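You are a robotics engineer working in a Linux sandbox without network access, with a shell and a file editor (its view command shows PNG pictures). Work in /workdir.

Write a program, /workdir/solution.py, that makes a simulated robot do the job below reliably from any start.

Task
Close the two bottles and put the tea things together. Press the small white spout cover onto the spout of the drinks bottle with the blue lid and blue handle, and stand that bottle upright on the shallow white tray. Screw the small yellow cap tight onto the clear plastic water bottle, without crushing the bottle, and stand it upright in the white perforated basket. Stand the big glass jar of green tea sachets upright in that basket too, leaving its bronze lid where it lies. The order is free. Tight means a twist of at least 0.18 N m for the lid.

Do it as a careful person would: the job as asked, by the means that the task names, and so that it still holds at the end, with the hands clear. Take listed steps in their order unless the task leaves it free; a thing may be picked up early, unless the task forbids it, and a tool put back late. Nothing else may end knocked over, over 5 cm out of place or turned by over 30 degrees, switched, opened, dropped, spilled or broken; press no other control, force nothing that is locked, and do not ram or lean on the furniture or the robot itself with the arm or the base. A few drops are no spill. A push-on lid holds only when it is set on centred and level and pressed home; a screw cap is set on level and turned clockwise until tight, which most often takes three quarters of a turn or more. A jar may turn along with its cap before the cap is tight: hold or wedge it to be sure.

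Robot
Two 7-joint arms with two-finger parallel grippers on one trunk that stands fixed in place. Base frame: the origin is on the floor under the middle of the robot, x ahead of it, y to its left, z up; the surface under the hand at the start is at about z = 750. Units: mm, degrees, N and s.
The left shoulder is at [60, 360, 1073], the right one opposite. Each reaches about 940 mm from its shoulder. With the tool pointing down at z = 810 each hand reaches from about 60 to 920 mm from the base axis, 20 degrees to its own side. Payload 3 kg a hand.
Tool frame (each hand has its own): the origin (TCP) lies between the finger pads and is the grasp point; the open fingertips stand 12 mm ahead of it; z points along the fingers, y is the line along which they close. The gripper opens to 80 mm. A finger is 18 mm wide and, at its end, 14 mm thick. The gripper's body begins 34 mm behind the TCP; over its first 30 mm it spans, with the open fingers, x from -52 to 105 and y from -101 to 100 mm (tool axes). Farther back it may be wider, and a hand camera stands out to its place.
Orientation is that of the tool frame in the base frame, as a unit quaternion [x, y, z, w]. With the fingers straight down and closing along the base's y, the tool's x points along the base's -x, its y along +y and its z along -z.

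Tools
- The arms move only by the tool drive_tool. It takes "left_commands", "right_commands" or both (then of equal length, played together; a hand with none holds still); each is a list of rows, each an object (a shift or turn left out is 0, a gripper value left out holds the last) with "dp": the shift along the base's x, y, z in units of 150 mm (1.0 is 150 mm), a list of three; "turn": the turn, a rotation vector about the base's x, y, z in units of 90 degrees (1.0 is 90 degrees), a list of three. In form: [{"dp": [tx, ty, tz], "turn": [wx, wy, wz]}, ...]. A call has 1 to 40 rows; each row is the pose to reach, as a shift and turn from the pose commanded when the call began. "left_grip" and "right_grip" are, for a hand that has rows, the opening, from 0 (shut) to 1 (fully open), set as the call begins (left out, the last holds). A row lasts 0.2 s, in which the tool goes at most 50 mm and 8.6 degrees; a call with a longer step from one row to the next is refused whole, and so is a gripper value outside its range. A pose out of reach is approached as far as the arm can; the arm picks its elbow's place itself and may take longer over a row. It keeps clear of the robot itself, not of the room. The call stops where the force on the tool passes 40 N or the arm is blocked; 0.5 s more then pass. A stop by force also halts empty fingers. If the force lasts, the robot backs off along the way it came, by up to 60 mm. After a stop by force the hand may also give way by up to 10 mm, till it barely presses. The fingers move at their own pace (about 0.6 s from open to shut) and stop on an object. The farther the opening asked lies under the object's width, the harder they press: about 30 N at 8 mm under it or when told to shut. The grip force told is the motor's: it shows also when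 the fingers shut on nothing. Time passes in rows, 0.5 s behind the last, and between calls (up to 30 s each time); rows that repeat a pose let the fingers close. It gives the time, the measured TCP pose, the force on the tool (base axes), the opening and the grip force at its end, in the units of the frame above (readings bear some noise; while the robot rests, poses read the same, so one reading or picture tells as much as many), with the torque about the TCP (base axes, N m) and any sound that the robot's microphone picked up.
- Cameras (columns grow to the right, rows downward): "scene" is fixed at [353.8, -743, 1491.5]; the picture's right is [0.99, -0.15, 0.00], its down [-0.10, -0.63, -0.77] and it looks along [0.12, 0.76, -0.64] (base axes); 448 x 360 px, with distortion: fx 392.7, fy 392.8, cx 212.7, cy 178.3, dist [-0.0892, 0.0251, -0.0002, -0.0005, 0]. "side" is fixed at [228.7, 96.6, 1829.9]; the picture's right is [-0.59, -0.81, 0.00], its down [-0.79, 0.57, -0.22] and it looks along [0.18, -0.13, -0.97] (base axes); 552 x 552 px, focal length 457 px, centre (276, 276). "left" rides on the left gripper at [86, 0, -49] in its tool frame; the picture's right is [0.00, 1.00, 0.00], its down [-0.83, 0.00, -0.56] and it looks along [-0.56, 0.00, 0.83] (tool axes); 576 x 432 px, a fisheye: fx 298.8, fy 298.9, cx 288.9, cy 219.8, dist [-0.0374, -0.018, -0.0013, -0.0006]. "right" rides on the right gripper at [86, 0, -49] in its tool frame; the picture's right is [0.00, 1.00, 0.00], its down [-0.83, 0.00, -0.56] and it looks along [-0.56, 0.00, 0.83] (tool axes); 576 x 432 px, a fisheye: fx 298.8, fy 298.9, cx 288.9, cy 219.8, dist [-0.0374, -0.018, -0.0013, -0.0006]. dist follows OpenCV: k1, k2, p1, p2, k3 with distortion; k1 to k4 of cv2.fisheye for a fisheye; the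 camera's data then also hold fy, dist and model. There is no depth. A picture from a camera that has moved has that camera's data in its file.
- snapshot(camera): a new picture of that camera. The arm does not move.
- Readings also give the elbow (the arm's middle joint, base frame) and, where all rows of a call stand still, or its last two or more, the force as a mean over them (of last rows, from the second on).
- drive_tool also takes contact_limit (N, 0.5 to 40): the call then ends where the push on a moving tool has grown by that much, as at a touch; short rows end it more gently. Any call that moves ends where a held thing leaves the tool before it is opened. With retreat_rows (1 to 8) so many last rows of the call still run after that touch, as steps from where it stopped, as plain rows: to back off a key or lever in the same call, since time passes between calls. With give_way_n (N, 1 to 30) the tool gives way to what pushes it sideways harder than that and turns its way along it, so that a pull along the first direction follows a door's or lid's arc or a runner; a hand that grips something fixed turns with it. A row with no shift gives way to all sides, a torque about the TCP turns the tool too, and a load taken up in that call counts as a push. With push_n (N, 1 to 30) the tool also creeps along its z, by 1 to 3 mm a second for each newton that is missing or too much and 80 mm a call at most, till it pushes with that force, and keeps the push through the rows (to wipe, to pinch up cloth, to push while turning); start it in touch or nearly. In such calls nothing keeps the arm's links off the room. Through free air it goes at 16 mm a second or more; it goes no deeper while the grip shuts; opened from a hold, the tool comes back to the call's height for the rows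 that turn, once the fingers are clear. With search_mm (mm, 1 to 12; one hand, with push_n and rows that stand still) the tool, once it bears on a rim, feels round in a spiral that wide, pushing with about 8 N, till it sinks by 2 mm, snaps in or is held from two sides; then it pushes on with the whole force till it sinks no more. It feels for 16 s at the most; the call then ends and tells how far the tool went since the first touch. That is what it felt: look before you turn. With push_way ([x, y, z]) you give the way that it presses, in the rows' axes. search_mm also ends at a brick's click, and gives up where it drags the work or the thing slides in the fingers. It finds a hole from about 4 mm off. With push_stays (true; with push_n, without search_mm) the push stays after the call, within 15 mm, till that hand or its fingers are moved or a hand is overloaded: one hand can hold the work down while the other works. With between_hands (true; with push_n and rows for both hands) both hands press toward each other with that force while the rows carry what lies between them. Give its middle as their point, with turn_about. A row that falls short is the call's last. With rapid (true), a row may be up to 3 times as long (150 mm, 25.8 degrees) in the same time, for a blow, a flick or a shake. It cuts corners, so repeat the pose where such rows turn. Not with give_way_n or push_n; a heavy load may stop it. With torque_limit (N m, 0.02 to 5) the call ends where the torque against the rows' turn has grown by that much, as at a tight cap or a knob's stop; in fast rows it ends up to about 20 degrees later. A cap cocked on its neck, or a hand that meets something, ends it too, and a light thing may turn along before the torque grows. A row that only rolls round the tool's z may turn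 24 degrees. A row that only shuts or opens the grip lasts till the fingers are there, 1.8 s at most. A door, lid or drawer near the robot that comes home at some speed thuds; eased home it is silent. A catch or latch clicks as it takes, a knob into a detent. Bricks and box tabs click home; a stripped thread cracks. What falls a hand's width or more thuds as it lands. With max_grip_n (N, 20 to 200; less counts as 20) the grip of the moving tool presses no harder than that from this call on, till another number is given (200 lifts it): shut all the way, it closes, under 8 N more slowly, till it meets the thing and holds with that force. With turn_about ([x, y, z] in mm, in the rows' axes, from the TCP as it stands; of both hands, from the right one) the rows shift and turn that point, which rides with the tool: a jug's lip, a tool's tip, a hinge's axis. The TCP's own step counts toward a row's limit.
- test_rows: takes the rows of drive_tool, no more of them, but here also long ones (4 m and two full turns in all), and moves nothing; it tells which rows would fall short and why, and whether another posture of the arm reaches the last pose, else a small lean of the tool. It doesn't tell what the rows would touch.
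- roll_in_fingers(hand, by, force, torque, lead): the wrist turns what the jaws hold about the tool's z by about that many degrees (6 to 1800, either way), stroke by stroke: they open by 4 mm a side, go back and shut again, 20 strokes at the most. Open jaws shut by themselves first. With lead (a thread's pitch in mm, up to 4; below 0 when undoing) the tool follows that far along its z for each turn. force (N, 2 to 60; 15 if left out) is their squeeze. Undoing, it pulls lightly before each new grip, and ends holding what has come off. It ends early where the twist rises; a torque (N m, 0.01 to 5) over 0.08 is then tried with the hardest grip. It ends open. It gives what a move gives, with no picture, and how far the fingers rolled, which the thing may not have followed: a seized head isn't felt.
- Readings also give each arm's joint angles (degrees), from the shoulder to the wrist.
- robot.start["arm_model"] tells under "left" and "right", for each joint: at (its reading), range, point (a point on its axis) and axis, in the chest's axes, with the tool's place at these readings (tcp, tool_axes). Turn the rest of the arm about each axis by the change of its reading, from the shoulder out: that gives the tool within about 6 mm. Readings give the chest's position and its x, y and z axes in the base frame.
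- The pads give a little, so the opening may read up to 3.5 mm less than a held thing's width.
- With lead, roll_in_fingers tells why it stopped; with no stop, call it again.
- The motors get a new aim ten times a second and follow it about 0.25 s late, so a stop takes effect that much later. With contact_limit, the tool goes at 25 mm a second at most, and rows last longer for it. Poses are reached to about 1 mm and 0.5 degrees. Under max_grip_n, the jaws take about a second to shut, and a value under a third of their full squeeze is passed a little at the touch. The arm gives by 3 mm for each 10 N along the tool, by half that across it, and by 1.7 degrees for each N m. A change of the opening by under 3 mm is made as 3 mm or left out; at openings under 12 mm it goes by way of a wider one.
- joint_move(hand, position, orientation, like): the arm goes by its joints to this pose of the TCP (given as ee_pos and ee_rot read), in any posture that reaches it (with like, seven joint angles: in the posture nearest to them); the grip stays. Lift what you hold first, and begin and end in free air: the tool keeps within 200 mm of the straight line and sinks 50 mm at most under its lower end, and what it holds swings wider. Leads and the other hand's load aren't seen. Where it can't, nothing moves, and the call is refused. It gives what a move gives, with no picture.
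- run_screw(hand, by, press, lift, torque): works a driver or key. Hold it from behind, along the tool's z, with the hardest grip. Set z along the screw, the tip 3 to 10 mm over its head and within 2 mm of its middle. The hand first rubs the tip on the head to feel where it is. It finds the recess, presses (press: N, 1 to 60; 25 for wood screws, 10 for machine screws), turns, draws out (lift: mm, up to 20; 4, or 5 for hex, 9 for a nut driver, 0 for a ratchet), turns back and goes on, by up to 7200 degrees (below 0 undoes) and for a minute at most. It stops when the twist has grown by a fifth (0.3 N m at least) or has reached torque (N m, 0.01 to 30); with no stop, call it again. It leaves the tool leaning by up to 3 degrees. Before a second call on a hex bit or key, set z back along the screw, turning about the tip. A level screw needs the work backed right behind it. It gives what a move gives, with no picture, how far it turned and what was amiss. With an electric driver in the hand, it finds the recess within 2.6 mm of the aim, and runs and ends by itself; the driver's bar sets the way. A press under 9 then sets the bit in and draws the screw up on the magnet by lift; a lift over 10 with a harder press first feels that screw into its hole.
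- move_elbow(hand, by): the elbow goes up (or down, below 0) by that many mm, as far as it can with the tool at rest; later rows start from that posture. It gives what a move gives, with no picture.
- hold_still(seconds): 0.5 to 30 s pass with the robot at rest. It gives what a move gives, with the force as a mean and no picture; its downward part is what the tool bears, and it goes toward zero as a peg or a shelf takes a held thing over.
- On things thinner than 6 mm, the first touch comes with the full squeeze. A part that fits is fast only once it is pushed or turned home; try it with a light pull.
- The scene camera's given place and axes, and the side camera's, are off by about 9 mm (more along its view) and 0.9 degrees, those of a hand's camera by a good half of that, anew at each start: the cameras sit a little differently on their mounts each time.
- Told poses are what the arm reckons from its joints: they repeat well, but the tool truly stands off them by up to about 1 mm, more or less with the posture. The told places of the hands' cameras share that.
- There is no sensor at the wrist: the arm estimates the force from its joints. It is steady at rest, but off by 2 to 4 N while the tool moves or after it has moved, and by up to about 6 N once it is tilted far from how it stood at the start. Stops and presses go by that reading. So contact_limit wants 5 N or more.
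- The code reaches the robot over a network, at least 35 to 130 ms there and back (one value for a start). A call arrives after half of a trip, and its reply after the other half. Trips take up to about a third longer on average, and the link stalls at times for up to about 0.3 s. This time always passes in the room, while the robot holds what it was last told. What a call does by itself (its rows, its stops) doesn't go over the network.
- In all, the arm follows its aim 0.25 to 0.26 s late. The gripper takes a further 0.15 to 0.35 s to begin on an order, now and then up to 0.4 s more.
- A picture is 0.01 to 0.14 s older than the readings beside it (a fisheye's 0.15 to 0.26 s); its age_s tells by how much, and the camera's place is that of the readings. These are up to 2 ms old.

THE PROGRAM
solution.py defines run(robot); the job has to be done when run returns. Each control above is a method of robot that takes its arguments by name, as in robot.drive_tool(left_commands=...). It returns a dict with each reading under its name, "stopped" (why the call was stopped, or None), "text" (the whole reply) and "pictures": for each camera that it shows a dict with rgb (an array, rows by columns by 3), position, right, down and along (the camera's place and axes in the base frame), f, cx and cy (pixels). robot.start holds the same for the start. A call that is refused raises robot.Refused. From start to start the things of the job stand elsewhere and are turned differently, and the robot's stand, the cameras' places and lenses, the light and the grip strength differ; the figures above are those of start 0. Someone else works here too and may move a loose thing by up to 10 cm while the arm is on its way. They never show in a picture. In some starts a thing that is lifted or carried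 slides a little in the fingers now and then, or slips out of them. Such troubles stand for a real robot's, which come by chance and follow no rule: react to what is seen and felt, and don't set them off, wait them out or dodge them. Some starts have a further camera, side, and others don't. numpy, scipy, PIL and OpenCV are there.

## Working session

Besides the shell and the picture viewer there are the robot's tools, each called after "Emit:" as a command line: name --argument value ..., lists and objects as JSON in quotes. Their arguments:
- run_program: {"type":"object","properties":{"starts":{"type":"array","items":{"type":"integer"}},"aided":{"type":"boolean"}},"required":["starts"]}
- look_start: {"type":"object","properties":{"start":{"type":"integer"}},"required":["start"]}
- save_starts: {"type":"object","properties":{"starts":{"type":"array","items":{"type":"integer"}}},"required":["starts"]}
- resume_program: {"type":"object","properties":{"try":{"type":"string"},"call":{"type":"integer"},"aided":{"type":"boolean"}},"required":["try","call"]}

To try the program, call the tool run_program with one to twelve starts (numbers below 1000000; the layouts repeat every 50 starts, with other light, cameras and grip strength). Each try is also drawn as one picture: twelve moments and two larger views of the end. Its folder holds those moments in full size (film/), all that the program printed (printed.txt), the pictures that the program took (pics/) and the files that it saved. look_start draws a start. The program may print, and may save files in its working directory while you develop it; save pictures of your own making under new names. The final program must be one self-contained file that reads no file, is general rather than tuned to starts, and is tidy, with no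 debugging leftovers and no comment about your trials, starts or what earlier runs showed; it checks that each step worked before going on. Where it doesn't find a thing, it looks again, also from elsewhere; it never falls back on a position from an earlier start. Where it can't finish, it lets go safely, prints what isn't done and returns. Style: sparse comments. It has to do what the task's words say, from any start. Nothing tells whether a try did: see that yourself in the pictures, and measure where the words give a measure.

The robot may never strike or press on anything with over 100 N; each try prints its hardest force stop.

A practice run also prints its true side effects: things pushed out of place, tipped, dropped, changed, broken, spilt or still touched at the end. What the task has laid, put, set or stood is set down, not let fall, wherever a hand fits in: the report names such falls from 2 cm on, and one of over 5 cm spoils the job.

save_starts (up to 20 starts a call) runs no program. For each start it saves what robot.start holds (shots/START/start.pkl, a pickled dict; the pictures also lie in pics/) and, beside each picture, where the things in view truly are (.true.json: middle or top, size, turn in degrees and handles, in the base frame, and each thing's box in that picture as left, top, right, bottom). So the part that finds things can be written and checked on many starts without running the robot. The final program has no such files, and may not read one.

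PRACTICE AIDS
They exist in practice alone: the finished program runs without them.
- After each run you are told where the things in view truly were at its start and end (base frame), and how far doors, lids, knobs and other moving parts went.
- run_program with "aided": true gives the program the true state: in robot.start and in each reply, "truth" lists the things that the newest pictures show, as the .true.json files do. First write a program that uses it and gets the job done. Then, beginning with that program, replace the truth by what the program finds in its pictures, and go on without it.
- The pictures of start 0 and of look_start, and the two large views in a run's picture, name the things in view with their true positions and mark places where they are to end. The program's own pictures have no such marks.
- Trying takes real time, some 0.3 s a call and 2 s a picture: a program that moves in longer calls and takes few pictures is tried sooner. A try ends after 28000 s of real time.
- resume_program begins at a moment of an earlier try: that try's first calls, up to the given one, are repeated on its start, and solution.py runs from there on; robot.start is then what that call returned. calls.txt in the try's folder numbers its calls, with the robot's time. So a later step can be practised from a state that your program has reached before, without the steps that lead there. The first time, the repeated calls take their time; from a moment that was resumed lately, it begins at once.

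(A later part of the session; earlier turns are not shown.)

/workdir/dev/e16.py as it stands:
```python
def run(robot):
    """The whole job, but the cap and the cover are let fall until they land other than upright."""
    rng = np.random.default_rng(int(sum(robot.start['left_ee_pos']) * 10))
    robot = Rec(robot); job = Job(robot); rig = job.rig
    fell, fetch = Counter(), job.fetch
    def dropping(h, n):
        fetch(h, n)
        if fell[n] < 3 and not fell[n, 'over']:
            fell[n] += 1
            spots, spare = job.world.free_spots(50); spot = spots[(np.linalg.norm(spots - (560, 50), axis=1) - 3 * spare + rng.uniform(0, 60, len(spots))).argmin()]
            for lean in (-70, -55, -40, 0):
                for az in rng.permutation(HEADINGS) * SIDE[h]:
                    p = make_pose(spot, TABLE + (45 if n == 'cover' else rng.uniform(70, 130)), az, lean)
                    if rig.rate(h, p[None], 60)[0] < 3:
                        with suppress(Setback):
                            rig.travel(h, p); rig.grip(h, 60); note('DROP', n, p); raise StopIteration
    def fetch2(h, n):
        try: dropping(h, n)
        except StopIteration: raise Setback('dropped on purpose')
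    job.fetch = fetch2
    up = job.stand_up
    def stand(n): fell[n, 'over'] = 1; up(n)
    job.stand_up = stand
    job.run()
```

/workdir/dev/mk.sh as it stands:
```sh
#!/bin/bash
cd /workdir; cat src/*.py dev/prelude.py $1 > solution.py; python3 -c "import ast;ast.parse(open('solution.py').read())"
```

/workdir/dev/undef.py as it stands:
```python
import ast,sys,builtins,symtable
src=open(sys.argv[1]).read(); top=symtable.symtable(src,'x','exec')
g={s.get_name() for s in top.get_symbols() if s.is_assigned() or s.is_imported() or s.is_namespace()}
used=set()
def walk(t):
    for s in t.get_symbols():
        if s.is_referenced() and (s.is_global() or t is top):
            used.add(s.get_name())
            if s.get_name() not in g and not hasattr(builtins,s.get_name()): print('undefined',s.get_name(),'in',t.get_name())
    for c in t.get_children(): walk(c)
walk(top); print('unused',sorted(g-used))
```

```bash
cd /workdir; sed -n 291,600p src/40_job.py; cat dev/prelude.py dev/lg.sh
```

```text
                return station
            spots, spare = self.world.free_spots(33, ["water"], 25)
            bias = np.linalg.norm(spots - here, axis=1) / 150 + np.clip(1 - spare / 60, 0, 1)
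            spots = spread((station[0] for station in self.stations(spots, bias)), 45, 4)
            if not spots:
                break
            self.move_thing("water", [Thing("water", spot) for spot in spots])
        raise Setback("there is no room to work on the water bottle")

    def roomy_spots(self, name, near, hands):
        """Spots where one of the hands can take the cap or cover straight from above, the nearest first."""
        spots, spare = self.world.free_spots(45, [name])
        cost = np.linalg.norm(spots - near, axis=1) - 3 * np.minimum(spare, 60)
        for spot in spread(spots[np.argsort(cost)], 50, 20):
            if any(self.straight_way(hand, Thing(name, spot))[0] < 2 for hand in hands):
                yield Thing(name, spot)

    def lay_ready(self, name, hands, without=()):
        """Shift the cap or cover, if need be, to where one of the hands can take it straight from above."""
        part, solids = self.things[name], self.world.solids([name, *without])
        if all(self.straight_way(hand, part, solids=solids)[0] == np.inf for hand in hands):
            self.move_thing(name, list(islice(self.roomy_spots(name, part.xy, hands), 4)))

    def fetch(self, hand, name):
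        """Pick up the cap or the cover."""
        cost, way = self.straight_way(hand, self.things[name])
        if cost == np.inf:
            raise Setback(f"the {name} can't be reached now")
        grasp = self.take(hand, name, way)
        self.rig.move(hand, grasp + UP * HOVER)
        del self.things[name]

    def put_back(self, hand, name):
        """Set the held cap or cover down on the table."""
        thing = next(self.roomy_spots(name, self.rig.pose(hand)[:2], [hand]), None)
        if thing is None:
            raise Setback(f"there is no room to put the {name} down")
        end = self.grasp_pose(thing, self.straight_way(hand, thing)[1])
        self.rig.travel(hand, end + UP * HOVER, onward=[end])
        self.things[name] = thing
        self.set_down(hand, name, end)

    def turn_over(self, name):
        """Give a fallen cap or cover a quarter turn toward upright."""
        self.move_thing(name, list(islice(self.roomy_spots(name, self.things[name].xy, HANDS), 12)), over=True)

    def raising(self, bottle, way, last, shift):
        """The poses that raise a lying bottle by its top, shifting the hand toward its foot."""
        start, leans = self.grasp_pose(bottle, way), np.linspace(way[1], last, 13)
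        cos, sin = heading(np.abs(leans - way[1])).T
        z = bottle.foot + (start[2] - bottle.foot) * cos + WAIST[bottle.name] * sin
        return make_pose(start[:2] - shift * (1 - cos[:, None]) * heading(bottle.yaw), z, start[3], leans)

    def plan_raising(self, bottle):
        """The best hand, way to take, last lean and shift."""
        rig, options = self.rig, []
        solids, gap = self.world.solids([bottle.name]), self.grip_of(bottle.name)[1]
        for hand, (first, last), shift in product(HANDS, RAISING, (30, 90, 150)):
            for az in HEADINGS * SIDE[hand]:
                if abs(wrap(az + 180 * (last < first) - bottle.yaw)) < 8:
                    plan = hand, np.array([az, first, 0]), last, shift
                    path = self.raising(bottle, *plan[1:])
                    ends = path[[0, -1]]
                    options.append((rig.rate(hand, ends, gap, look_height(ends), solids=solids).sum(), plan, path))
        for cost, plan, path in sorted(options, key=lambda option: option[0]):
            q, poses, ok = rig.follow(plan[0], path[1:], path[0], rig.postures(plan[0], path[:1])[0][0])
            if cost < np.inf and ok and rig.clearance(plan[0], q, poses, gap, solids=solids).min() > 6:
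                return plan
        raise Setback(f"there is no room to raise the {bottle.name}")

    def raise_bottle(self, name):
        rig, bottle = self.rig, self.things[name]
        hand, way, last, shift = self.plan_raising(bottle)
        note('raising', name, bottle.xy, bottle.yaw, hand, way, last, shift)  #D
        self.take(hand, name, way)
        path = self.raising(self.things[name], way, last, shift)
        rig.glide(hand, path + UP * 5, 10)
        st(rig, hand, 'raised'); tr(name)  #D
        self.things[name] = Thing(name, path[-1, :2], foot=bottle.foot, closed=bottle.closed)
        self.set_down(hand, name, path[-1])

    def seat(self, hand, name, onto, az, top, seat):
        """Lower the held cap or cover over the neck or spout, whose top and seat are given."""
        rig, depth = self.rig, GRIPS[name][0]
        for _ in range(3):
            for rise in (50, 14):
                thing = self.things[onto]
                rig.move(hand, make_pose(thing.xy + thing.grip, thing.foot + top + depth + rise, az), within=1.0)
                thing = self.eyes.look(hand, onto)
                slide = self.eyes.slide(name, depth)
            pose = make_pose(thing.xy + thing.grip - slide[:2], thing.foot + depth - slide[2], az)
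            rig.move(hand, pose + UP * (top + 5), within=0.5)
            rig.feel(hand, pose + UP * (seat - 4), 5, 2)
            note('seat', name, rig.pose(hand)[2] - pose[2] - seat, slide)  #D
            if rig.pose(hand)[2] - pose[2] > (top + seat) / 2:
                rig.stay(hand, 5, push_n=6, search_mm=4)
                note('searched', rig.pose(hand) - pose - UP * seat)  #D
            if not self.holds(hand, name):
                raise Setback(f"the {name} slipped out of the fingers")
            if rig.pose(hand)[2] - pose[2] < seat + 3:
                return
            rig.move(hand, rig.pose(hand) + UP * 15)
        raise Setback(f"the {name} doesn't go on")

    @contextmanager
    def steadying(self, holder, az):
        """One hand holds the water bottle lightly round its shoulder, watched by the other."""
        rig, hand = self.rig, OTHER[holder]
        before = self.eyes.look(hand, "water").xy
        onward = [self.hold_pose(before, az, back) for back in (20, 0)]
        rig.travel(holder, self.hold_pose(before, az, 65, 65), 80, onward=onward, target="water")
        xy = self.eyes.look(hand, "water").xy
        try:
            rig.move(holder, self.hold_pose(xy, az, 20), step=15)
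            rig.feel(holder, self.hold_pose(xy, az))
            width = rig.grip(holder, 0, max_grip_n=20)
            st(rig, holder, 'hold')  #D
            if abs(width - HOLD_WIDTH) > 8:
                raise Setback("the water bottle wasn't gripped")
            yield
        finally:
            rig.grip(holder, 80, max_grip_n=200)
            rig.move(holder, [self.hold_pose(xy, az, 20), self.hold_pose(xy, az, 65, 65)], step=15)

    def tighten(self, hand):
        """Screw the seated cap down, then turn on until the holding hand feels that it is tight."""
        rig, holder = self.rig, OTHER[hand]
        rig.stay(hand, 5, push_n=5)
        del self.load[hand]
        self.things["water"].closed = True
        try:
            reply = rig.call("roll_in_fingers", hand=hand, by=900, force=15, torque=TIGHT, lead=3)
            note('rolled', reply.get('fingers rolled'), reply['stopped'], rig.heard); tr('cap', 'water')  #D
            rig.grip(hand, 0, max_grip_n=200)
            rest = rig.twist(holder)
            for _ in range(8):
                rig.drive(hand, [rig.pose(hand) - [0, 0, 0, 3, 0]] * 5)
                note('twist', rest - rig.twist(holder), rig.twist(hand), rig.pose(hand), rig.gap(hand))  #D
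                if rest - rig.twist(holder) > TIGHT:
                    return
            raise Setback("the cap didn't get tight")
        finally:
            self.let_go(hand, "cap")

    def screw_cap(self):
        rig = self.rig
        if self.things["water"].closed:
            self.things.pop("cap", None)
        else:
            self.lay_ready("cap", HANDS, ["water"])
        _, holder, hold_az, az = self.station()
        hand, bottle = OTHER[holder], self.things["water"]
        note('station', self.things['water'].xy, holder, hold_az, az)  #D
        if not bottle.closed:
            self.fetch(hand, "cap")
        rig.tried += [(holder, self.hold_pose(bottle.xy, hold_az)), (hand, make_pose(bottle.xy, WATCH_Z, az))]
        rig.travel(hand, make_pose(bottle.xy, WATCH_Z, az))
        with self.steadying(holder, hold_az):
            if hand in self.load:
                self.seat(hand, "cap", "water", az, MOUTH_Z, CAP_SEAT)
            else:
                self.take(hand, "water", np.array([az, 0, 0]))
            self.tighten(hand)
        if self.eyes.look(hand, "water").closed:
            self.done.add("cap")
        tr('cap', 'water')  #D

    def press_home(self, hand):
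        """Press on the cover with the shut fingertips, harder and harder, until it snaps."""
        rig, bottle = self.rig, self.things["blue"]
        touch = make_pose(bottle.xy + bottle.grip, bottle.foot + COVER_TOP + 12, rig.pose(hand)[3])
        rig.grip(hand, 0)
        rig.move(hand, touch + UP * 14, within=1.0)
        rig.feel(hand, touch - UP * 6, 6, 2)
        st(rig, hand, f'touch {touch}'); tr('cover')  #D
        for force in (15, 22, 30):
            if "snap" not in rig.heard:
                rig.stay(hand, 8, push_n=force)
                st(rig, hand, f'push{force} {rig.heard}'); tr('cover')  #D
        for step in (1, 3):
            if "snap" not in rig.heard:
                rig.feel(hand, rig.pose(hand) - UP * 16, 39, step)
                st(rig, hand, f'hard{step} {rig.heard}'); tr('cover')  #D
        rig.move(hand, touch + UP * 45)
        rig.grip(hand, 46)

    def press_cover(self):
        rig, bottle = self.rig, self.things["blue"]
        ways = {hand: self.straight_way(hand, bottle) for hand in HANDS}
        hands = [hand for hand in HANDS if ways[hand][0] < np.inf]
        if not hands:
            raise Setback("no hand reaches the spout")
        if bottle.closed:
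            hand = min(hands, key=lambda h: ways[h][0])
        else:
            self.lay_ready("cover", hands)
            hand = min(hands, key=lambda h: ways[h][0] + self.straight_way(h, self.things["cover"])[0])
            note('cover', hand, ways[hand])  #D
            self.fetch(hand, "cover")
            rig.heard = ""
        grasp = self.grasp_pose(bottle, ways[hand][1])
        rig.tried.append((hand, grasp))
        rig.travel(hand, grasp + UP * 80, onward=[grasp + UP * 10], target="blue")
        if hand in self.load:
            self.seat(hand, "cover", "blue", grasp[3], SPOUT_Z, LID_Z)
            self.let_go(hand, "cover")
        if self.eyes.look(hand, "blue").closed and "snap" not in rig.heard:
            self.press_home(hand)
        if not self.eyes.look(hand, "blue").closed or "snap" not in rig.heard:
            raise Setback("the cover didn't snap on")
        self.done.add("cover")

    def steps(self):
        """Each part of the job: (what it is, whether it is done, whether it may begin, how it is done)."""
        def known(*names):
            return all(name in self.things and not self.things[name].tilt for name in names)

        def fallen(name):
            act = self.raise_bottle if name in PARTS else self.turn_over
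            return f"stand up the fallen {name}", False, True, lambda: act(name)

        def closing(text, part, bottle, ready, act):
            ready = ready and known(bottle) and (self.things[bottle].closed or known(part))
            return text, part in self.done, ready, act

        def standing(text, name, box, ready):
            stands = name in self.done and name not in self.missing and self.inside(name, box)
            return text, stands, ready and known(name, box), lambda: self.put_in(name, box)

        return [
            *(fallen(name) for name, thing in self.things.items() if thing.tilt),
            closing("screw the cap tight onto the water bottle", "cap", "water", True, self.screw_cap),
            standing("stand the jar in the basket", "jar", "basket", True),
            standing("stand the water bottle in the basket", "water", "basket", "cap" in self.done),
            standing("stand the drinks bottle on the tray", "blue", "tray", True),
            closing("press the cover onto the spout", "cover", "blue", self.inside("blue", "tray"), self.press_cover),
        ]

    def clear_hands(self):
        """Put down a loose part that a hand still holds, and withdraw both hands."""
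        for hand in sorted(HANDS, key=lambda h: -self.rig.pose(h)[2]):
            if hand in self.load:
                name = self.load[hand]
                if name in PARTS.values() and self.holds(hand, name):
                    self.put_back(hand, name)
                self.load.pop(hand, None)
            self.rig.park(hand)

    def survey(self):
        names = [*BOXES, "jar", *PARTS]
        names += [part for name, part in PARTS.items() if not (name in self.things and self.things[name].closed)]
        self.missing = self.eyes.survey(names)

    def run(self):
        tries = Counter()
        while tries["clear the hands"] < 4:
            text = "clear the hands"
            try:
                if self.things:
                    self.clear_hands()
                self.survey()
                todo = [(tries[text] // 2, k, text, act) for k, (text, done, ready, act) in enumerate(self.steps())
                        if ready and not done and tries[text] < 7]
                if not todo:
                    break
                _, _, text, act = min(todo)
                note('STEP', text)  #D
                act()
            except Setback as why:
                note('SETBACK', why, _tb.format_exc().splitlines()[-4].strip())  #D
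                print(f"setback ({text}): {why}")
            tries[text] += 1
        for text, done, _, _ in self.steps():
            if not done:
                print("not done:", text)


def run(robot):
    robot = Rec(robot)  #D
    Job(robot).run()


import pickle as _pk, time as _time, builtins as _b, traceback as _tb
np.set_printoptions(precision=1, suppress=True, linewidth=200)
_LOG = None
def note(*a):
    global _LOG
    if _LOG is None: _LOG = open('log.txt', 'w')
    _b.print(f'[{Rec.n}|{Rec.t:.0f}]', *[round(x, 2) if isinstance(x, float) else x for x in a], file=_LOG, flush=True)
WATCH = ['water bottle', 'big glass jar', 'blue bottle lid', 'lid', 'white spout cover', 'white plastic basket', 'shallow white tray', 'pink phone', 'game controller', 'bronze jar lid']
class Rec:
    job = None; n = 0; t = 0; truth = {}; k = 0; tag = ''
    def __init__(s, r):
        s.r = r; s.start = r.start; s.Refused = r.Refused; s.last = r.start; s.eat(r.start)
    def eat(s, r):
        if 'left_ee_pos' in r: s.last = r; Rec.t = r['t']
        for x in r.get('truth') or []:
            o = Rec.truth.get(x['name']); Rec.truth[x['name']] = x
            if o and 'centre' in o and 'centre' in x and 'sachet' not in x['name'] and x['name'] in WATCH:
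                d = np.linalg.norm(np.subtract(o['centre'], x['centre']))
                near = min(np.linalg.norm(np.subtract(s.last[h + '_ee_pos'], x['centre'])[:2]) + 99 * (s.last[h + '_grasp_force'] < 8) for h in HANDS)
                if (d > 4 and near > 60) or abs(o.get('tilt', 0) - x.get('tilt', 0)) > 2:
                    note('MOVED', x['name'], o['centre'], '->', x['centre'], 'yaw', o['yaw'], x['yaw'], 'tilt', x.get('tilt'), 'L', s.last['left_ee_pos'], 'R', s.last['right_ee_pos'])
        if r.get('text') and 'heard' in r['text']: note('HEARD', [l for l in r['text'].splitlines() if 'heard' in l])
        if r.get('stopped') and 'as much as was asked' not in r['stopped']: note('STOP', r['stopped'][:200])
    def __getattr__(s, name):
        f = getattr(s.r, name)
        def g(**kw):
            r = f(**kw)
            if name != 'test_rows': Rec.n += 1
            s.eat(r)
            if name == 'snapshot':
                c = kw['camera']; d = dict(r['pictures'][c]); d.pop('rgb')
                d.update(cam=c, truth=r.get('truth'), n=Rec.n, tag=Rec.tag, state={k: v for k, v in s.last.items() if k.startswith(('left_', 'right_'))})
                d['png'] = cv2.imencode('.png', r['pictures'][c]['rgb'][..., ::-1])[1]
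                d['job'] = dump_job(Rec.job)
                _pk.dump(d, open(f'v{Rec.n:03d}_{c}_{Rec.tag}.pkl', 'wb')); Rec.tag = ''
            return r
        return g
def st(rig, h, tag=''):
    L = rig.state
    note(tag, h, rig.pose(h), 'F', L[h+'_wrist_force'], 'M', L[h+'_moment'], 'gap', L[h+'_finger_gap'], 'gf', L[h+'_grasp_force'], 'q', np.round(L[h+'_joint angles']).astype(int), (L.get('stopped') or '')[:70])
NAMES = {'water': 'water bottle', 'jar': 'big glass jar', 'blue': 'blue drinks bottle', 'cap': 'lid', 'cover': 'white spout cover', 'basket': 'white basket', 'tray': 'shallow white tray'}
def tr(*names):
    for n in names:
        t = Rec.truth.get(NAMES.get(n, n))
        if t: note('    T', n, t.get('centre', t.get('top')), 'yaw', t['yaw'], 'tilt', t.get('tilt'), t.get('foot_top_z'))
def true_thing(n, T=None):
    t = (T or Rec.truth).get(NAMES[n])
    if not t: return None
    xy = np.array(t.get('centre', t.get('top'))[:2]); foot = t.get('foot_top_z', [750])[0]
    if n == 'blue':
        return Thing(n, xy - 21 * heading(t['yaw']), t['yaw'], foot, turned([2.7, -7.3], t['yaw']))
    return Thing(n, xy, t['yaw'], foot, tilt=round(t.get('tilt', 0) / 90) * 90)
def chk(t, score, *more):
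    u = true_thing(t.name)
    err = '' if u is None else (t.xy + t.grip - u.xy - u.grip, round(wrap(t.yaw - u.yaw, 180 if t.name in BOXES else 360), 1) if t.name in ('blue', 'tray', 'basket') else '')
    note('  see', t.name, t.xy, 'closed' * bool(t.closed), f'TILT {t.tilt} yaw {t.yaw:.0f}' * bool(t.tilt), 'score', float(score), *more, *err)
def dump_job(j):
    if j is None: return None
    return dict(things={k: dict(vars(t)) for k, t in j.things.items()}, corner=j.world.corner, litter=j.world.litter, done=set(j.done), load=dict(j.load),
                cams={h: dict(vars(c)) for h, c in j.eyes.cameras.items()}, table=None if j.eyes.table is None else np.packbits(j.eyes.table), angles=dict(j.rig.angles))
def load_job(j, d):
    for k, t in d['things'].items(): j.things[k] = Thing(k, t['xy']); vars(j.things[k]).update(t)
    j.world.corner, j.world.litter, j.done, j.load = d['corner'], d['litter'], d['done'], d['load']; j.rig.angles.update(d['angles'])
    for h, c in d['cams'].items(): vars(j.eyes.cameras[h]).update(c)
    sh = j.eyes.chart.xy.shape[:2]; j.eyes.mapped = True; j.eyes.table = np.unpackbits(d['table'])[:sh[0] * sh[1]].reshape(sh) > 0
#!/bin/bash
# usage: lg.sh RUN [pattern]
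for d in /workdir/runs/$1_start*; do echo "== $(basename $d)"; grep -E "${2:-MOVED|STOP|SETBACK|LOST|missing|skipped|searched|rolled|set down|HEARD}" $d/log.txt | grep -v "STOP the twist" | cut -c1-${3:-190}; done
```

```bash
cd /workdir; dev/mk.sh dev/e16.py; python3 dev/undef.py solution.py; wc -l solution.py
```

```text
unused ['_time', 'load_job', 'run']
1838 solution.py
```

Emit:
run_program --starts '[58,64,55]' --aided true

```text
start 58: the program crashed; ended at 0 s after 0 calls; force stops 0; side effects: none; picture: runs/027_start58/film.png
truly, at the start (base frame, mm): blue bottle lid middle [758.0, -171.0, 920.0], turned -10.0 degrees; water bottle middle [795.0, 169.0, 856.0], turned -138.0 degrees; blue drinks bottle middle [778.0, -176.0, 831.0], turned -10.0 degrees; shallow white tray middle [462.0, 331.0, 761.0], turned -30.0 degrees; white basket top [544.0, -173.0, 753.0], turned -175.0 degrees; big glass jar middle [805.0, -38.0, 850.0], turned -90.0 degrees; white plastic basket middle [544.0, -173.0, 790.0], turned -175.0 degrees; tall carton inner long flap middle [876.0, 391.0, 1288.0], turned to 168.3 degrees (shut 0.0, open 175.0)
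truly, at the end (base frame, mm): blue bottle lid middle [758.0, -171.0, 920.0], turned -10.0 degrees; water bottle middle [795.0, 169.0, 856.0], turned -138.0 degrees; blue drinks bottle middle [778.0, -176.0, 831.0], turned -10.0 degrees; shallow white tray middle [462.0, 331.0, 761.0], turned -30.0 degrees; white basket top [544.0, -173.0, 753.0], turned -175.0 degrees; big glass jar middle [805.0, -38.0, 850.0], turned -90.0 degrees; white plastic basket middle [544.0, -173.0, 790.0], turned -175.0 degrees; tall carton inner long flap middle [876.0, 391.0, 1288.0], turned to 168.3 degrees (shut 0.0, open 175.0)
truly, parts that move: tall carton inner long flap turns from 0 (shut) to 175 (open) degrees: 168.3 at the start, 168.3 to 168.3 on the way, 168.3 at the end
Traceback (most recent call last):
  File "solution.py", line 1835, in run
    up = job.stand_up
         ^^^^^^^^^^^^
AttributeError: 'Job' object has no attribute 'stand_up'

start 64: the program crashed; ended at 0 s after 0 calls; force stops 0; side effects: none; picture: runs/027_start64/film.png
truly, at the start (base frame, mm): blue bottle lid middle [788.0, -215.0, 920.0], turned -62.0 degrees; water bottle middle [907.0, 158.0, 856.0], turned 22.0 degrees; blue drinks bottle middle [796.0, -234.0, 831.0], turned -62.0 degrees; shallow white tray middle [549.0, 251.0, 761.0], turned -89.0 degrees; white basket top [481.0, -339.0, 753.0], turned -93.0 degrees; big glass jar middle [855.0, -38.0, 850.0], turned -90.0 degrees; green bag of rice crackers middle [896.0, -520.0, 1145.0], turned -88.0 degrees; lid middle [730.0, 150.0, 756.0], turned -90.0 degrees; white spout cover middle [690.0, 40.0, 765.0], turned -90.0 degrees; tea sachet middle [812.0, -27.0, 819.0], turned 79.0 degrees;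 tea sachet middle [848.0, -6.0, 818.0], turned -154.0 degrees; tea sachet middle [823.0, -43.0, 822.0], turned -79.0 degrees; tall carton inner long flap middle [926.0, 391.0, 1288.0], turned to 168.3 degrees (shut 0.0, open 175.0); biscuit tub lid middle [967.0, 389.0, 1025.0], turned -90.0 degrees; tea sachet middle [851.0, -44.0, 821.0], turned 79.0 degrees; tea sachet middle [875.0, -35.0, 817.0], turned 34.0 degrees
truly, at the end (base frame, mm): blue bottle lid middle [788.0, -215.0, 920.0], turned -62.0 degrees; water bottle middle [907.0, 158.0, 856.0], turned 22.0 degrees; blue drinks bottle middle [796.0, -234.0, 831.0], turned -62.0 degrees; shallow white tray middle [549.0, 251.0, 761.0], turned -89.0 degrees; white basket top [481.0, -339.0, 753.0], turned -93.0 degrees; big glass jar middle [855.0, -38.0, 850.0], turned -90.0 degrees; green bag of rice crackers middle [896.0, -520.0, 1145.0], turned -88.0 degrees; lid middle [730.0, 150.0, 756.0], turned -90.0 degrees; white spout cover middle [690.0, 40.0, 765.0], turned -90.0 degrees; tea sachet middle [812.0, -27.0, 819.0], turned 79.0 degrees; tea sachet middle [848.0, -6.0, 818.0], turned -154.0 degrees; tea sachet middle [823.0, -43.0, 822.0], turned -79.0 degrees; tall carton inner long flap middle [926.0, 391.0, 1288.0], turned to 168.3 degrees (shut 0.0, open 175.0); biscuit tub lid middle [967.0, 389.0, 1025.0], turned -90.0 degrees; tea sachet middle [851.0, -44.0, 821.0], turned 79.0 degrees; tea sachet middle [875.0, -35.0, 817.0], turned 34.0 degrees
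truly, parts that move: tall carton inner long flap turns from 0 (shut) to 175 (open) degrees: 168.3 at the start, 168.3 to 168.3 on the way, 168.3 at the end
Traceback (most recent call last):
  File "solution.py", line 1835, in run
    up = job.stand_up
         ^^^^^^^^^^^^
AttributeError: 'Job' object has no attribute 'stand_up'

start 55: the program crashed; ended at 0 s after 0 calls; force stops 0; side effects: none; picture: runs/027_start55/film.png
truly, at the start (base frame, mm): blue bottle lid middle [621.0, -210.0, 920.0], turned 146.0 degrees; water bottle middle [777.0, 292.0, 856.0], turned -155.0 degrees; blue drinks bottle middle [605.0, -198.0, 831.0], turned 146.0 degrees; shallow white tray middle [330.0, 293.0, 761.0], turned -90.0 degrees; white basket top [310.0, -152.0, 753.0], turned -107.0 degrees; big glass jar middle [655.0, 11.0, 850.0], turned -90.0 degrees; green bag of rice crackers middle [695.0, -470.0, 1145.0], turned -88.0 degrees; controller thumb stick middle [588.0, -330.0, 802.0], turned to 0.0 degrees (shut 0.0, open 22.0); controller menu button middle [579.0, -309.0, 796.0], slid to -0.0 (shut 0.0, open 1.0); controller power button middle [568.0, -321.0, 796.0], slid to -0.0 (shut 0.0, open 1.0); big parcel middle [699.0, -545.0, 1015.0], turned -93.0 degrees; game controller middle [539.0, -324.0, 773.0], turned -88.0 degrees; controller grip button middle [529.0, -318.0, 770.0], slid to -0.0 (shut 0.0, open 3.0); tall carton inner long flap middle [726.0, 441.0, 1288.0], turned to 168.3 degrees (shut 0.0, open 175.0); big white box middle [591.0, -535.0, 827.0], turned -92.0 degrees; tea sachet middle [666.0, -17.0, 818.0], turned 31.0 degrees
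truly, at the end (base frame, mm): blue bottle lid middle [621.0, -210.0, 920.0], turned 146.0 degrees; water bottle middle [777.0, 292.0, 856.0], turned -155.0 degrees; blue drinks bottle middle [605.0, -198.0, 831.0], turned 146.0 degrees; shallow white tray middle [330.0, 293.0, 761.0], turned -90.0 degrees; white basket top [310.0, -152.0, 753.0], turned -107.0 degrees; big glass jar middle [655.0, 11.0, 850.0], turned -90.0 degrees; green bag of rice crackers middle [695.0, -470.0, 1145.0], turned -88.0 degrees; controller thumb stick middle [588.0, -330.0, 802.0], turned to 0.0 degrees (shut 0.0, open 22.0); controller menu button middle [579.0, -309.0, 796.0], slid to -0.0 (shut 0.0, open 1.0); controller power button middle [568.0, -321.0, 796.0], slid to -0.0 (shut 0.0, open 1.0); big parcel middle [699.0, -545.0, 1015.0], turned -93.0 degrees; game controller middle [539.0, -324.0, 773.0], turned -88.0 degrees; controller grip button middle [529.0, -318.0, 770.0], slid to -0.0 (shut 0.0, open 3.0); tall carton inner long flap middle [726.0, 441.0, 1288.0], turned to 168.3 degrees (shut 0.0, open 175.0); big white box middle [591.0, -535.0, 827.0], turned -92.0 degrees; tea sachet middle [666.0, -17.0, 818.0], turned 31.0 degrees
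truly, parts that move: controller thumb stick turns from 0 (shut) to 22 (open) degrees: 0 at the start, 0 to 0 on the way, 0 at the end; controller menu button slides from 0 (shut) to 1 (open) mm: -0 at the start, -0 to -0 on the way, -0 at the end; controller power button slides from 0 (shut) to 1 (open) mm: -0 at the start, -0 to -0 on the way, -0 at the end; controller grip button slides from 0 (shut) to 3 (open) mm: -0 at the start, -0 to -0 on the way, -0 at the end; tall carton inner long flap turns from 0 (shut) to 175 (open) degrees: 168.3 at the start, 168.3 to 168.3 on the way, 168.3 at the end
Traceback (most recent call last):
  File "solution.py", line 1835, in run
    up = job.stand_up
         ^^^^^^^^^^^^
AttributeError: 'Job' object has no attribute 'stand_up'
```

```bash
cd /workdir; sed -i 's/up = job.stand_up/up = job.turn_over/; s/job.stand_up = stand/job.turn_over = stand/' dev/e16.py; cat dev/e17.py; dev/mk.sh dev/e16.py
```

```text
def run(robot):
    """The whole job, but the drinks bottle and the capped water bottle are toppled once, where they can be raised."""
    rng = np.random.default_rng(int(sum(robot.start['left_ee_pos']) * 10))
    robot = Rec(robot); job = Job(robot); rig = job.rig
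    fell, put_in = Counter(), job.put_in
    def toppling(n, box):
        if n != 'jar' and not fell[n]:
            fell[n] += 1; old = job.things[n]; S = job.world.solids([n])
            spots, spare = job.world.free_spots(45, [n])
            for spot in [old.xy] + spread(spots[np.argsort(np.linalg.norm(spots - (600, 0), axis=1) - 2 * spare)], 50, 8):
                for yaw in rng.permutation(np.arange(-180, 180, 15)):
                    t = Thing(n, spot + 230 * heading(yaw), yaw, closed=old.closed, tilt=90); c = np.array(t.columns())
                    if (S.plan_distance(c[:, :2]).min(-1) - c[:, 2]).min() < 12 or c[:, 0].min() < job.world.corner[0] + 40: continue
                    try: job.plan_raising(t)
                    except Setback: continue
                    for h in HANDS:
                        for az in HEADINGS * SIDE[h]:
                            s = -1 if abs(wrap(az - yaw)) < 8 else 1 if abs(wrap(az + 180 - yaw)) < 8 else 0
                            g = make_pose(spot, TABLE + 190, az); e = g + np.r_[110 * heading(yaw), -5, 0, 33 * s]
                            if s and np.isfinite(rig.rate(h, np.array([g, e]), 50, solids=S)).all():
                                if spot is not old.xy: job.move_thing(n, [Thing(n, spot)])
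                                g = job.take(h, n, np.array([az, 0, 0])); rig.glide(h, [g + np.r_[55 * heading(yaw), 8, 0, 16 * s], g + np.r_[110 * heading(yaw), -3, 0, 33 * s]])
                                job.let_go(h, n); tr(n); note('TOPPLED', n, t.xy, yaw); raise Setback('toppled on purpose')
        put_in(n, box)
    job.put_in = toppling
    job.run()
```

Emit:
run_program --starts '[58,64,55]' --aided true

```text
start 58: the program ran to its end; ended at 1592 s after 645 calls; force stops 0; side effects: none; picture: runs/028_start58/film.png
truly, at the start (base frame, mm): blue bottle lid middle [758.0, -171.0, 920.0], turned -10.0 degrees; water bottle middle [795.0, 169.0, 856.0], turned -138.0 degrees; blue drinks bottle middle [778.0, -176.0, 831.0], turned -10.0 degrees; shallow white tray middle [462.0, 331.0, 761.0], turned -30.0 degrees; white basket top [544.0, -173.0, 753.0], turned -175.0 degrees; big glass jar middle [805.0, -38.0, 850.0], turned -90.0 degrees; white plastic basket middle [544.0, -173.0, 790.0], turned -175.0 degrees; tall carton inner long flap middle [876.0, 391.0, 1288.0], turned to 168.3 degrees (shut 0.0, open 175.0)
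truly, at the end (base frame, mm): blue bottle lid middle [463.0, 333.0, 924.0], turned -10.0 degrees; water bottle middle [475.0, -181.0, 859.0], turned -136.0 degrees; blue drinks bottle middle [482.0, 329.0, 835.0], turned -10.0 degrees; shallow white tray middle [462.0, 331.0, 761.0], turned -30.0 degrees; white basket top [544.0, -173.0, 753.0], turned -175.0 degrees; big glass jar middle [589.0, -169.0, 853.0], turned -88.0 degrees; white spout cover middle [463.0, 326.0, 939.0], turned -109.0 degrees; lid middle [475.0, -181.0, 963.0], turned -9.0 degrees
truly, parts that move: tall carton inner long flap turns from 0 (shut) to 175 (open) degrees: 168.3 at the start, 168.3 to 168.3 on the way, 168.3 at the end; controller thumb stick turns from 0 (shut) to 22 (open) degrees: 0 at the start, 0 to 0 on the way, 0 at the end; controller grip button slides from 0 (shut) to 3 (open) mm: -0 at the start, -0 to -0 on the way, -0 at the end; controller menu button slides from 0 (shut) to 1 (open) mm: -0 at the start, -0 to -0 on the way, -0 at the end; controller power button slides from 0 (shut) to 1 (open) mm: -0 at the start, -0 to -0 on the way, -0 at the end; tall carton near short flap turns from 0 (shut) to 175 (open) degrees: -0 at the start, -0 to -0 on the way, -0 at the end; phone side key slides from 0 (shut) to 1 (open) mm: -0 at the start, -0 to -0 on the way, -0 at the end
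setback (screw the cap tight onto the water bottle): dropped on purpose
setback (screw the cap tight onto the water bottle): the cap has moved or turned over
setback (press the cover onto the spout): dropped on purpose
setback (stand up the fallen cover): there is no way to carry the cover
setback (press the cover onto the spout): the cover has moved or turned over
setback (stand up the fallen cover): there is no way to carry the cover

start 64: the program ran to its end; ended at 1507 s after 626 calls; force stops 0; side effects: spout cover tipped; basket was pushed out of place; picture: runs/028_start64/film.png
truly, at the start (base frame, mm): blue bottle lid middle [788.0, -215.0, 920.0], turned -62.0 degrees; water bottle middle [907.0, 158.0, 856.0], turned 22.0 degrees; blue drinks bottle middle [796.0, -234.0, 831.0], turned -62.0 degrees; shallow white tray middle [549.0, 251.0, 761.0], turned -89.0 degrees; white basket top [481.0, -339.0, 753.0], turned -93.0 degrees; big glass jar middle [855.0, -38.0, 850.0], turned -90.0 degrees; green bag of rice crackers middle [896.0, -520.0, 1145.0], turned -88.0 degrees; lid middle [730.0, 150.0, 756.0], turned -90.0 degrees; white spout cover middle [690.0, 40.0, 765.0], turned -90.0 degrees; tea sachet middle [812.0, -27.0, 819.0], turned 79.0 degrees; tea sachet middle [848.0, -6.0, 818.0], turned -154.0 degrees; tea sachet middle [823.0, -43.0, 822.0], turned -79.0 degrees; tall carton inner long flap middle [926.0, 391.0, 1288.0], turned to 168.3 degrees (shut 0.0, open 175.0); biscuit tub lid middle [967.0, 389.0, 1025.0], turned -90.0 degrees; tea sachet middle [851.0, -44.0, 821.0], turned 79.0 degrees; tea sachet middle [875.0, -35.0, 817.0], turned 34.0 degrees
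truly, at the end (base frame, mm): blue bottle lid middle [548.0, 250.0, 924.0], turned -62.0 degrees; water bottle middle [598.0, -7.0, 856.0], turned 22.0 degrees; blue drinks bottle middle [556.0, 232.0, 835.0], turned -62.0 degrees; shallow white tray middle [549.0, 251.0, 761.0], turned -89.0 degrees; white basket top [437.0, -388.0, 753.0], turned -86.0 degrees; big glass jar middle [433.0, -343.0, 853.0], turned -118.0 degrees; tea sachet middle [397.0, -374.0, 822.0], turned -50.0 degrees; tea sachet middle [420.0, -353.0, 816.0], turned 46.0 degrees; tea sachet middle [404.0, -324.0, 822.0], turned 55.0 degrees; tea sachet middle [437.0, -358.0, 812.0], turned 17.0 degrees; tea sachet middle [421.0, -321.0, 821.0], turned -125.0 degrees; tea sachet middle [443.0, -327.0, 819.0], turned -164.0 degrees; tea sachet middle [451.0, -342.0, 813.0], turned 18.0 degrees; white plastic basket middle [437.0, -388.0, 790.0], turned -86.0 degrees
truly, parts that move: tall carton inner long flap turns from 0 (shut) to 175 (open) degrees: 168.3 at the start, 168.3 to 168.3 on the way, 168.3 at the end; controller thumb stick turns from 0 (shut) to 22 (open) degrees: 0 at the start, 0 to 0 on the way, 0 at the end; controller grip button slides from 0 (shut) to 3 (open) mm: -0 at the start, -0 to -0 on the way, -0 at the end; controller menu button slides from 0 (shut) to 1 (open) mm: -0 at the start, -0 to -0 on the way, -0 at the end; controller power button slides from 0 (shut) to 1 (open) mm: -0 at the start, -0 to -0 on the way, -0 at the end
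setback (screw the cap tight onto the water bottle): dropped on purpose
setback (screw the cap tight onto the water bottle): the cap has moved or turned over
setback (stand up the fallen cap): the cap can't be carried there now
setback (stand the jar in the basket): the jar slipped out of the fingers
setback (press the cover onto the spout): the left arm was stopped on its way: stopped in row 3 (left hand): the held thing left the tool; the commanded pose is now the measured one
setback (press the cover onto the spout): the cover has moved or turned over
setback (stand up the fallen cover): something is in the way under the cover
setback (stand up the fallen cap): the cap can't be carried there now
setback (stand up the fallen cap): the cap can't be carried there now
setback (press the cover onto the spout): the cover has moved or turned over
setback (stand up the fallen cover): the cover can't be carried there now
setback (stand up the fallen cover): the cover can't be carried there now
setback (stand up the fallen cover): the cover can't be carried there now
setback (stand up the fallen cap): the cap can't be carried there now
setback (stand up the fallen cap): the cap can't be carried there now
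setback (stand up the fallen cover): the cover can't be carried there now
setback (stand up the fallen cap): the cap can't be carried there now
not done: stand up the fallen cover
not done: stand up the fallen cap
not done: screw the cap tight onto the water bottle
not done: stand the water bottle in the basket
not done: press the cover onto the spout

start 55: the program ran to its end; ended at 1140 s after 491 calls; force stops 0; side effects: none; picture: runs/028_start55/film.png
truly, at the start (base frame, mm): blue bottle lid middle [621.0, -210.0, 920.0], turned 146.0 degrees; water bottle middle [777.0, 292.0, 856.0], turned -155.0 degrees; blue drinks bottle middle [605.0, -198.0, 831.0], turned 146.0 degrees; shallow white tray middle [330.0, 293.0, 761.0], turned -90.0 degrees; white basket top [310.0, -152.0, 753.0], turned -107.0 degrees; big glass jar middle [655.0, 11.0, 850.0], turned -90.0 degrees; green bag of rice crackers middle [695.0, -470.0, 1145.0], turned -88.0 degrees; controller thumb stick middle [588.0, -330.0, 802.0], turned to 0.0 degrees (shut 0.0, open 22.0); controller menu button middle [579.0, -309.0, 796.0], slid to -0.0 (shut 0.0, open 1.0); controller power button middle [568.0, -321.0, 796.0], slid to -0.0 (shut 0.0, open 1.0); big parcel middle [699.0, -545.0, 1015.0], turned -93.0 degrees; game controller middle [539.0, -324.0, 773.0], turned -88.0 degrees; controller grip button middle [529.0, -318.0, 770.0], slid to -0.0 (shut 0.0, open 3.0); tall carton inner long flap middle [726.0, 441.0, 1288.0], turned to 168.3 degrees (shut 0.0, open 175.0); big white box middle [591.0, -535.0, 827.0], turned -92.0 degrees; tea sachet middle [666.0, -17.0, 818.0], turned 31.0 degrees
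truly, at the end (base frame, mm): blue bottle lid middle [328.0, 294.0, 924.0], turned 146.0 degrees; water bottle middle [290.0, -220.0, 859.0], turned -166.0 degrees; blue drinks bottle middle [312.0, 306.0, 835.0], turned 146.0 degrees; shallow white tray middle [330.0, 293.0, 761.0], turned -90.0 degrees; white basket top [310.0, -152.0, 753.0], turned -107.0 degrees; big glass jar middle [325.0, -109.0, 853.0], turned -90.0 degrees; white spout cover middle [330.0, 301.0, 939.0], turned 22.0 degrees; lid middle [290.0, -220.0, 963.0], turned -35.0 degrees; tall carton near short flap middle [634.0, 618.0, 1276.0], turned to -0.0 degrees (shut 0.0, open 175.0); green bag of rice crackers middle [695.0, -470.0, 1145.0], turned -88.0 degrees
truly, parts that move: controller thumb stick turns from 0 (shut) to 22 (open) degrees: 0 at the start, 0 to 0 on the way, 0 at the end; controller menu button slides from 0 (shut) to 1 (open) mm: -0 at the start, -0 to -0 on the way, -0 at the end; controller power button slides from 0 (shut) to 1 (open) mm: -0 at the start, -0 to -0 on the way, -0 at the end; controller grip button slides from 0 (shut) to 3 (open) mm: -0 at the start, -0 to -0 on the way, -0 at the end; tall carton inner long flap turns from 0 (shut) to 175 (open) degrees: 168.3 at the start, 168.3 to 168.3 on the way, 168.3 at the end; tall carton near short flap turns from 0 (shut) to 175 (open) degrees: -0 at the start, -0 to -0 on the way, -0 at the end
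setback (screw the cap tight onto the water bottle): dropped on purpose
setback (screw the cap tight onto the water bottle): dropped on purpose
setback (press the cover onto the spout): dropped on purpose
setback (stand up the fallen cover): the cover didn't arrive: stopped in row 22 (right hand): the held thing left the tool; the commanded pose is now the measured one
setback (stand up the fallen cover): there is no clear way for the right hand
setback (screw the cap tight onto the water bottle): the water didn't arrive: stopped in row 5 (left hand): the held thing left the tool; the commanded pose is now the measured one
setback (screw the cap tight onto the water bottle): the cap has moved or turned over
```

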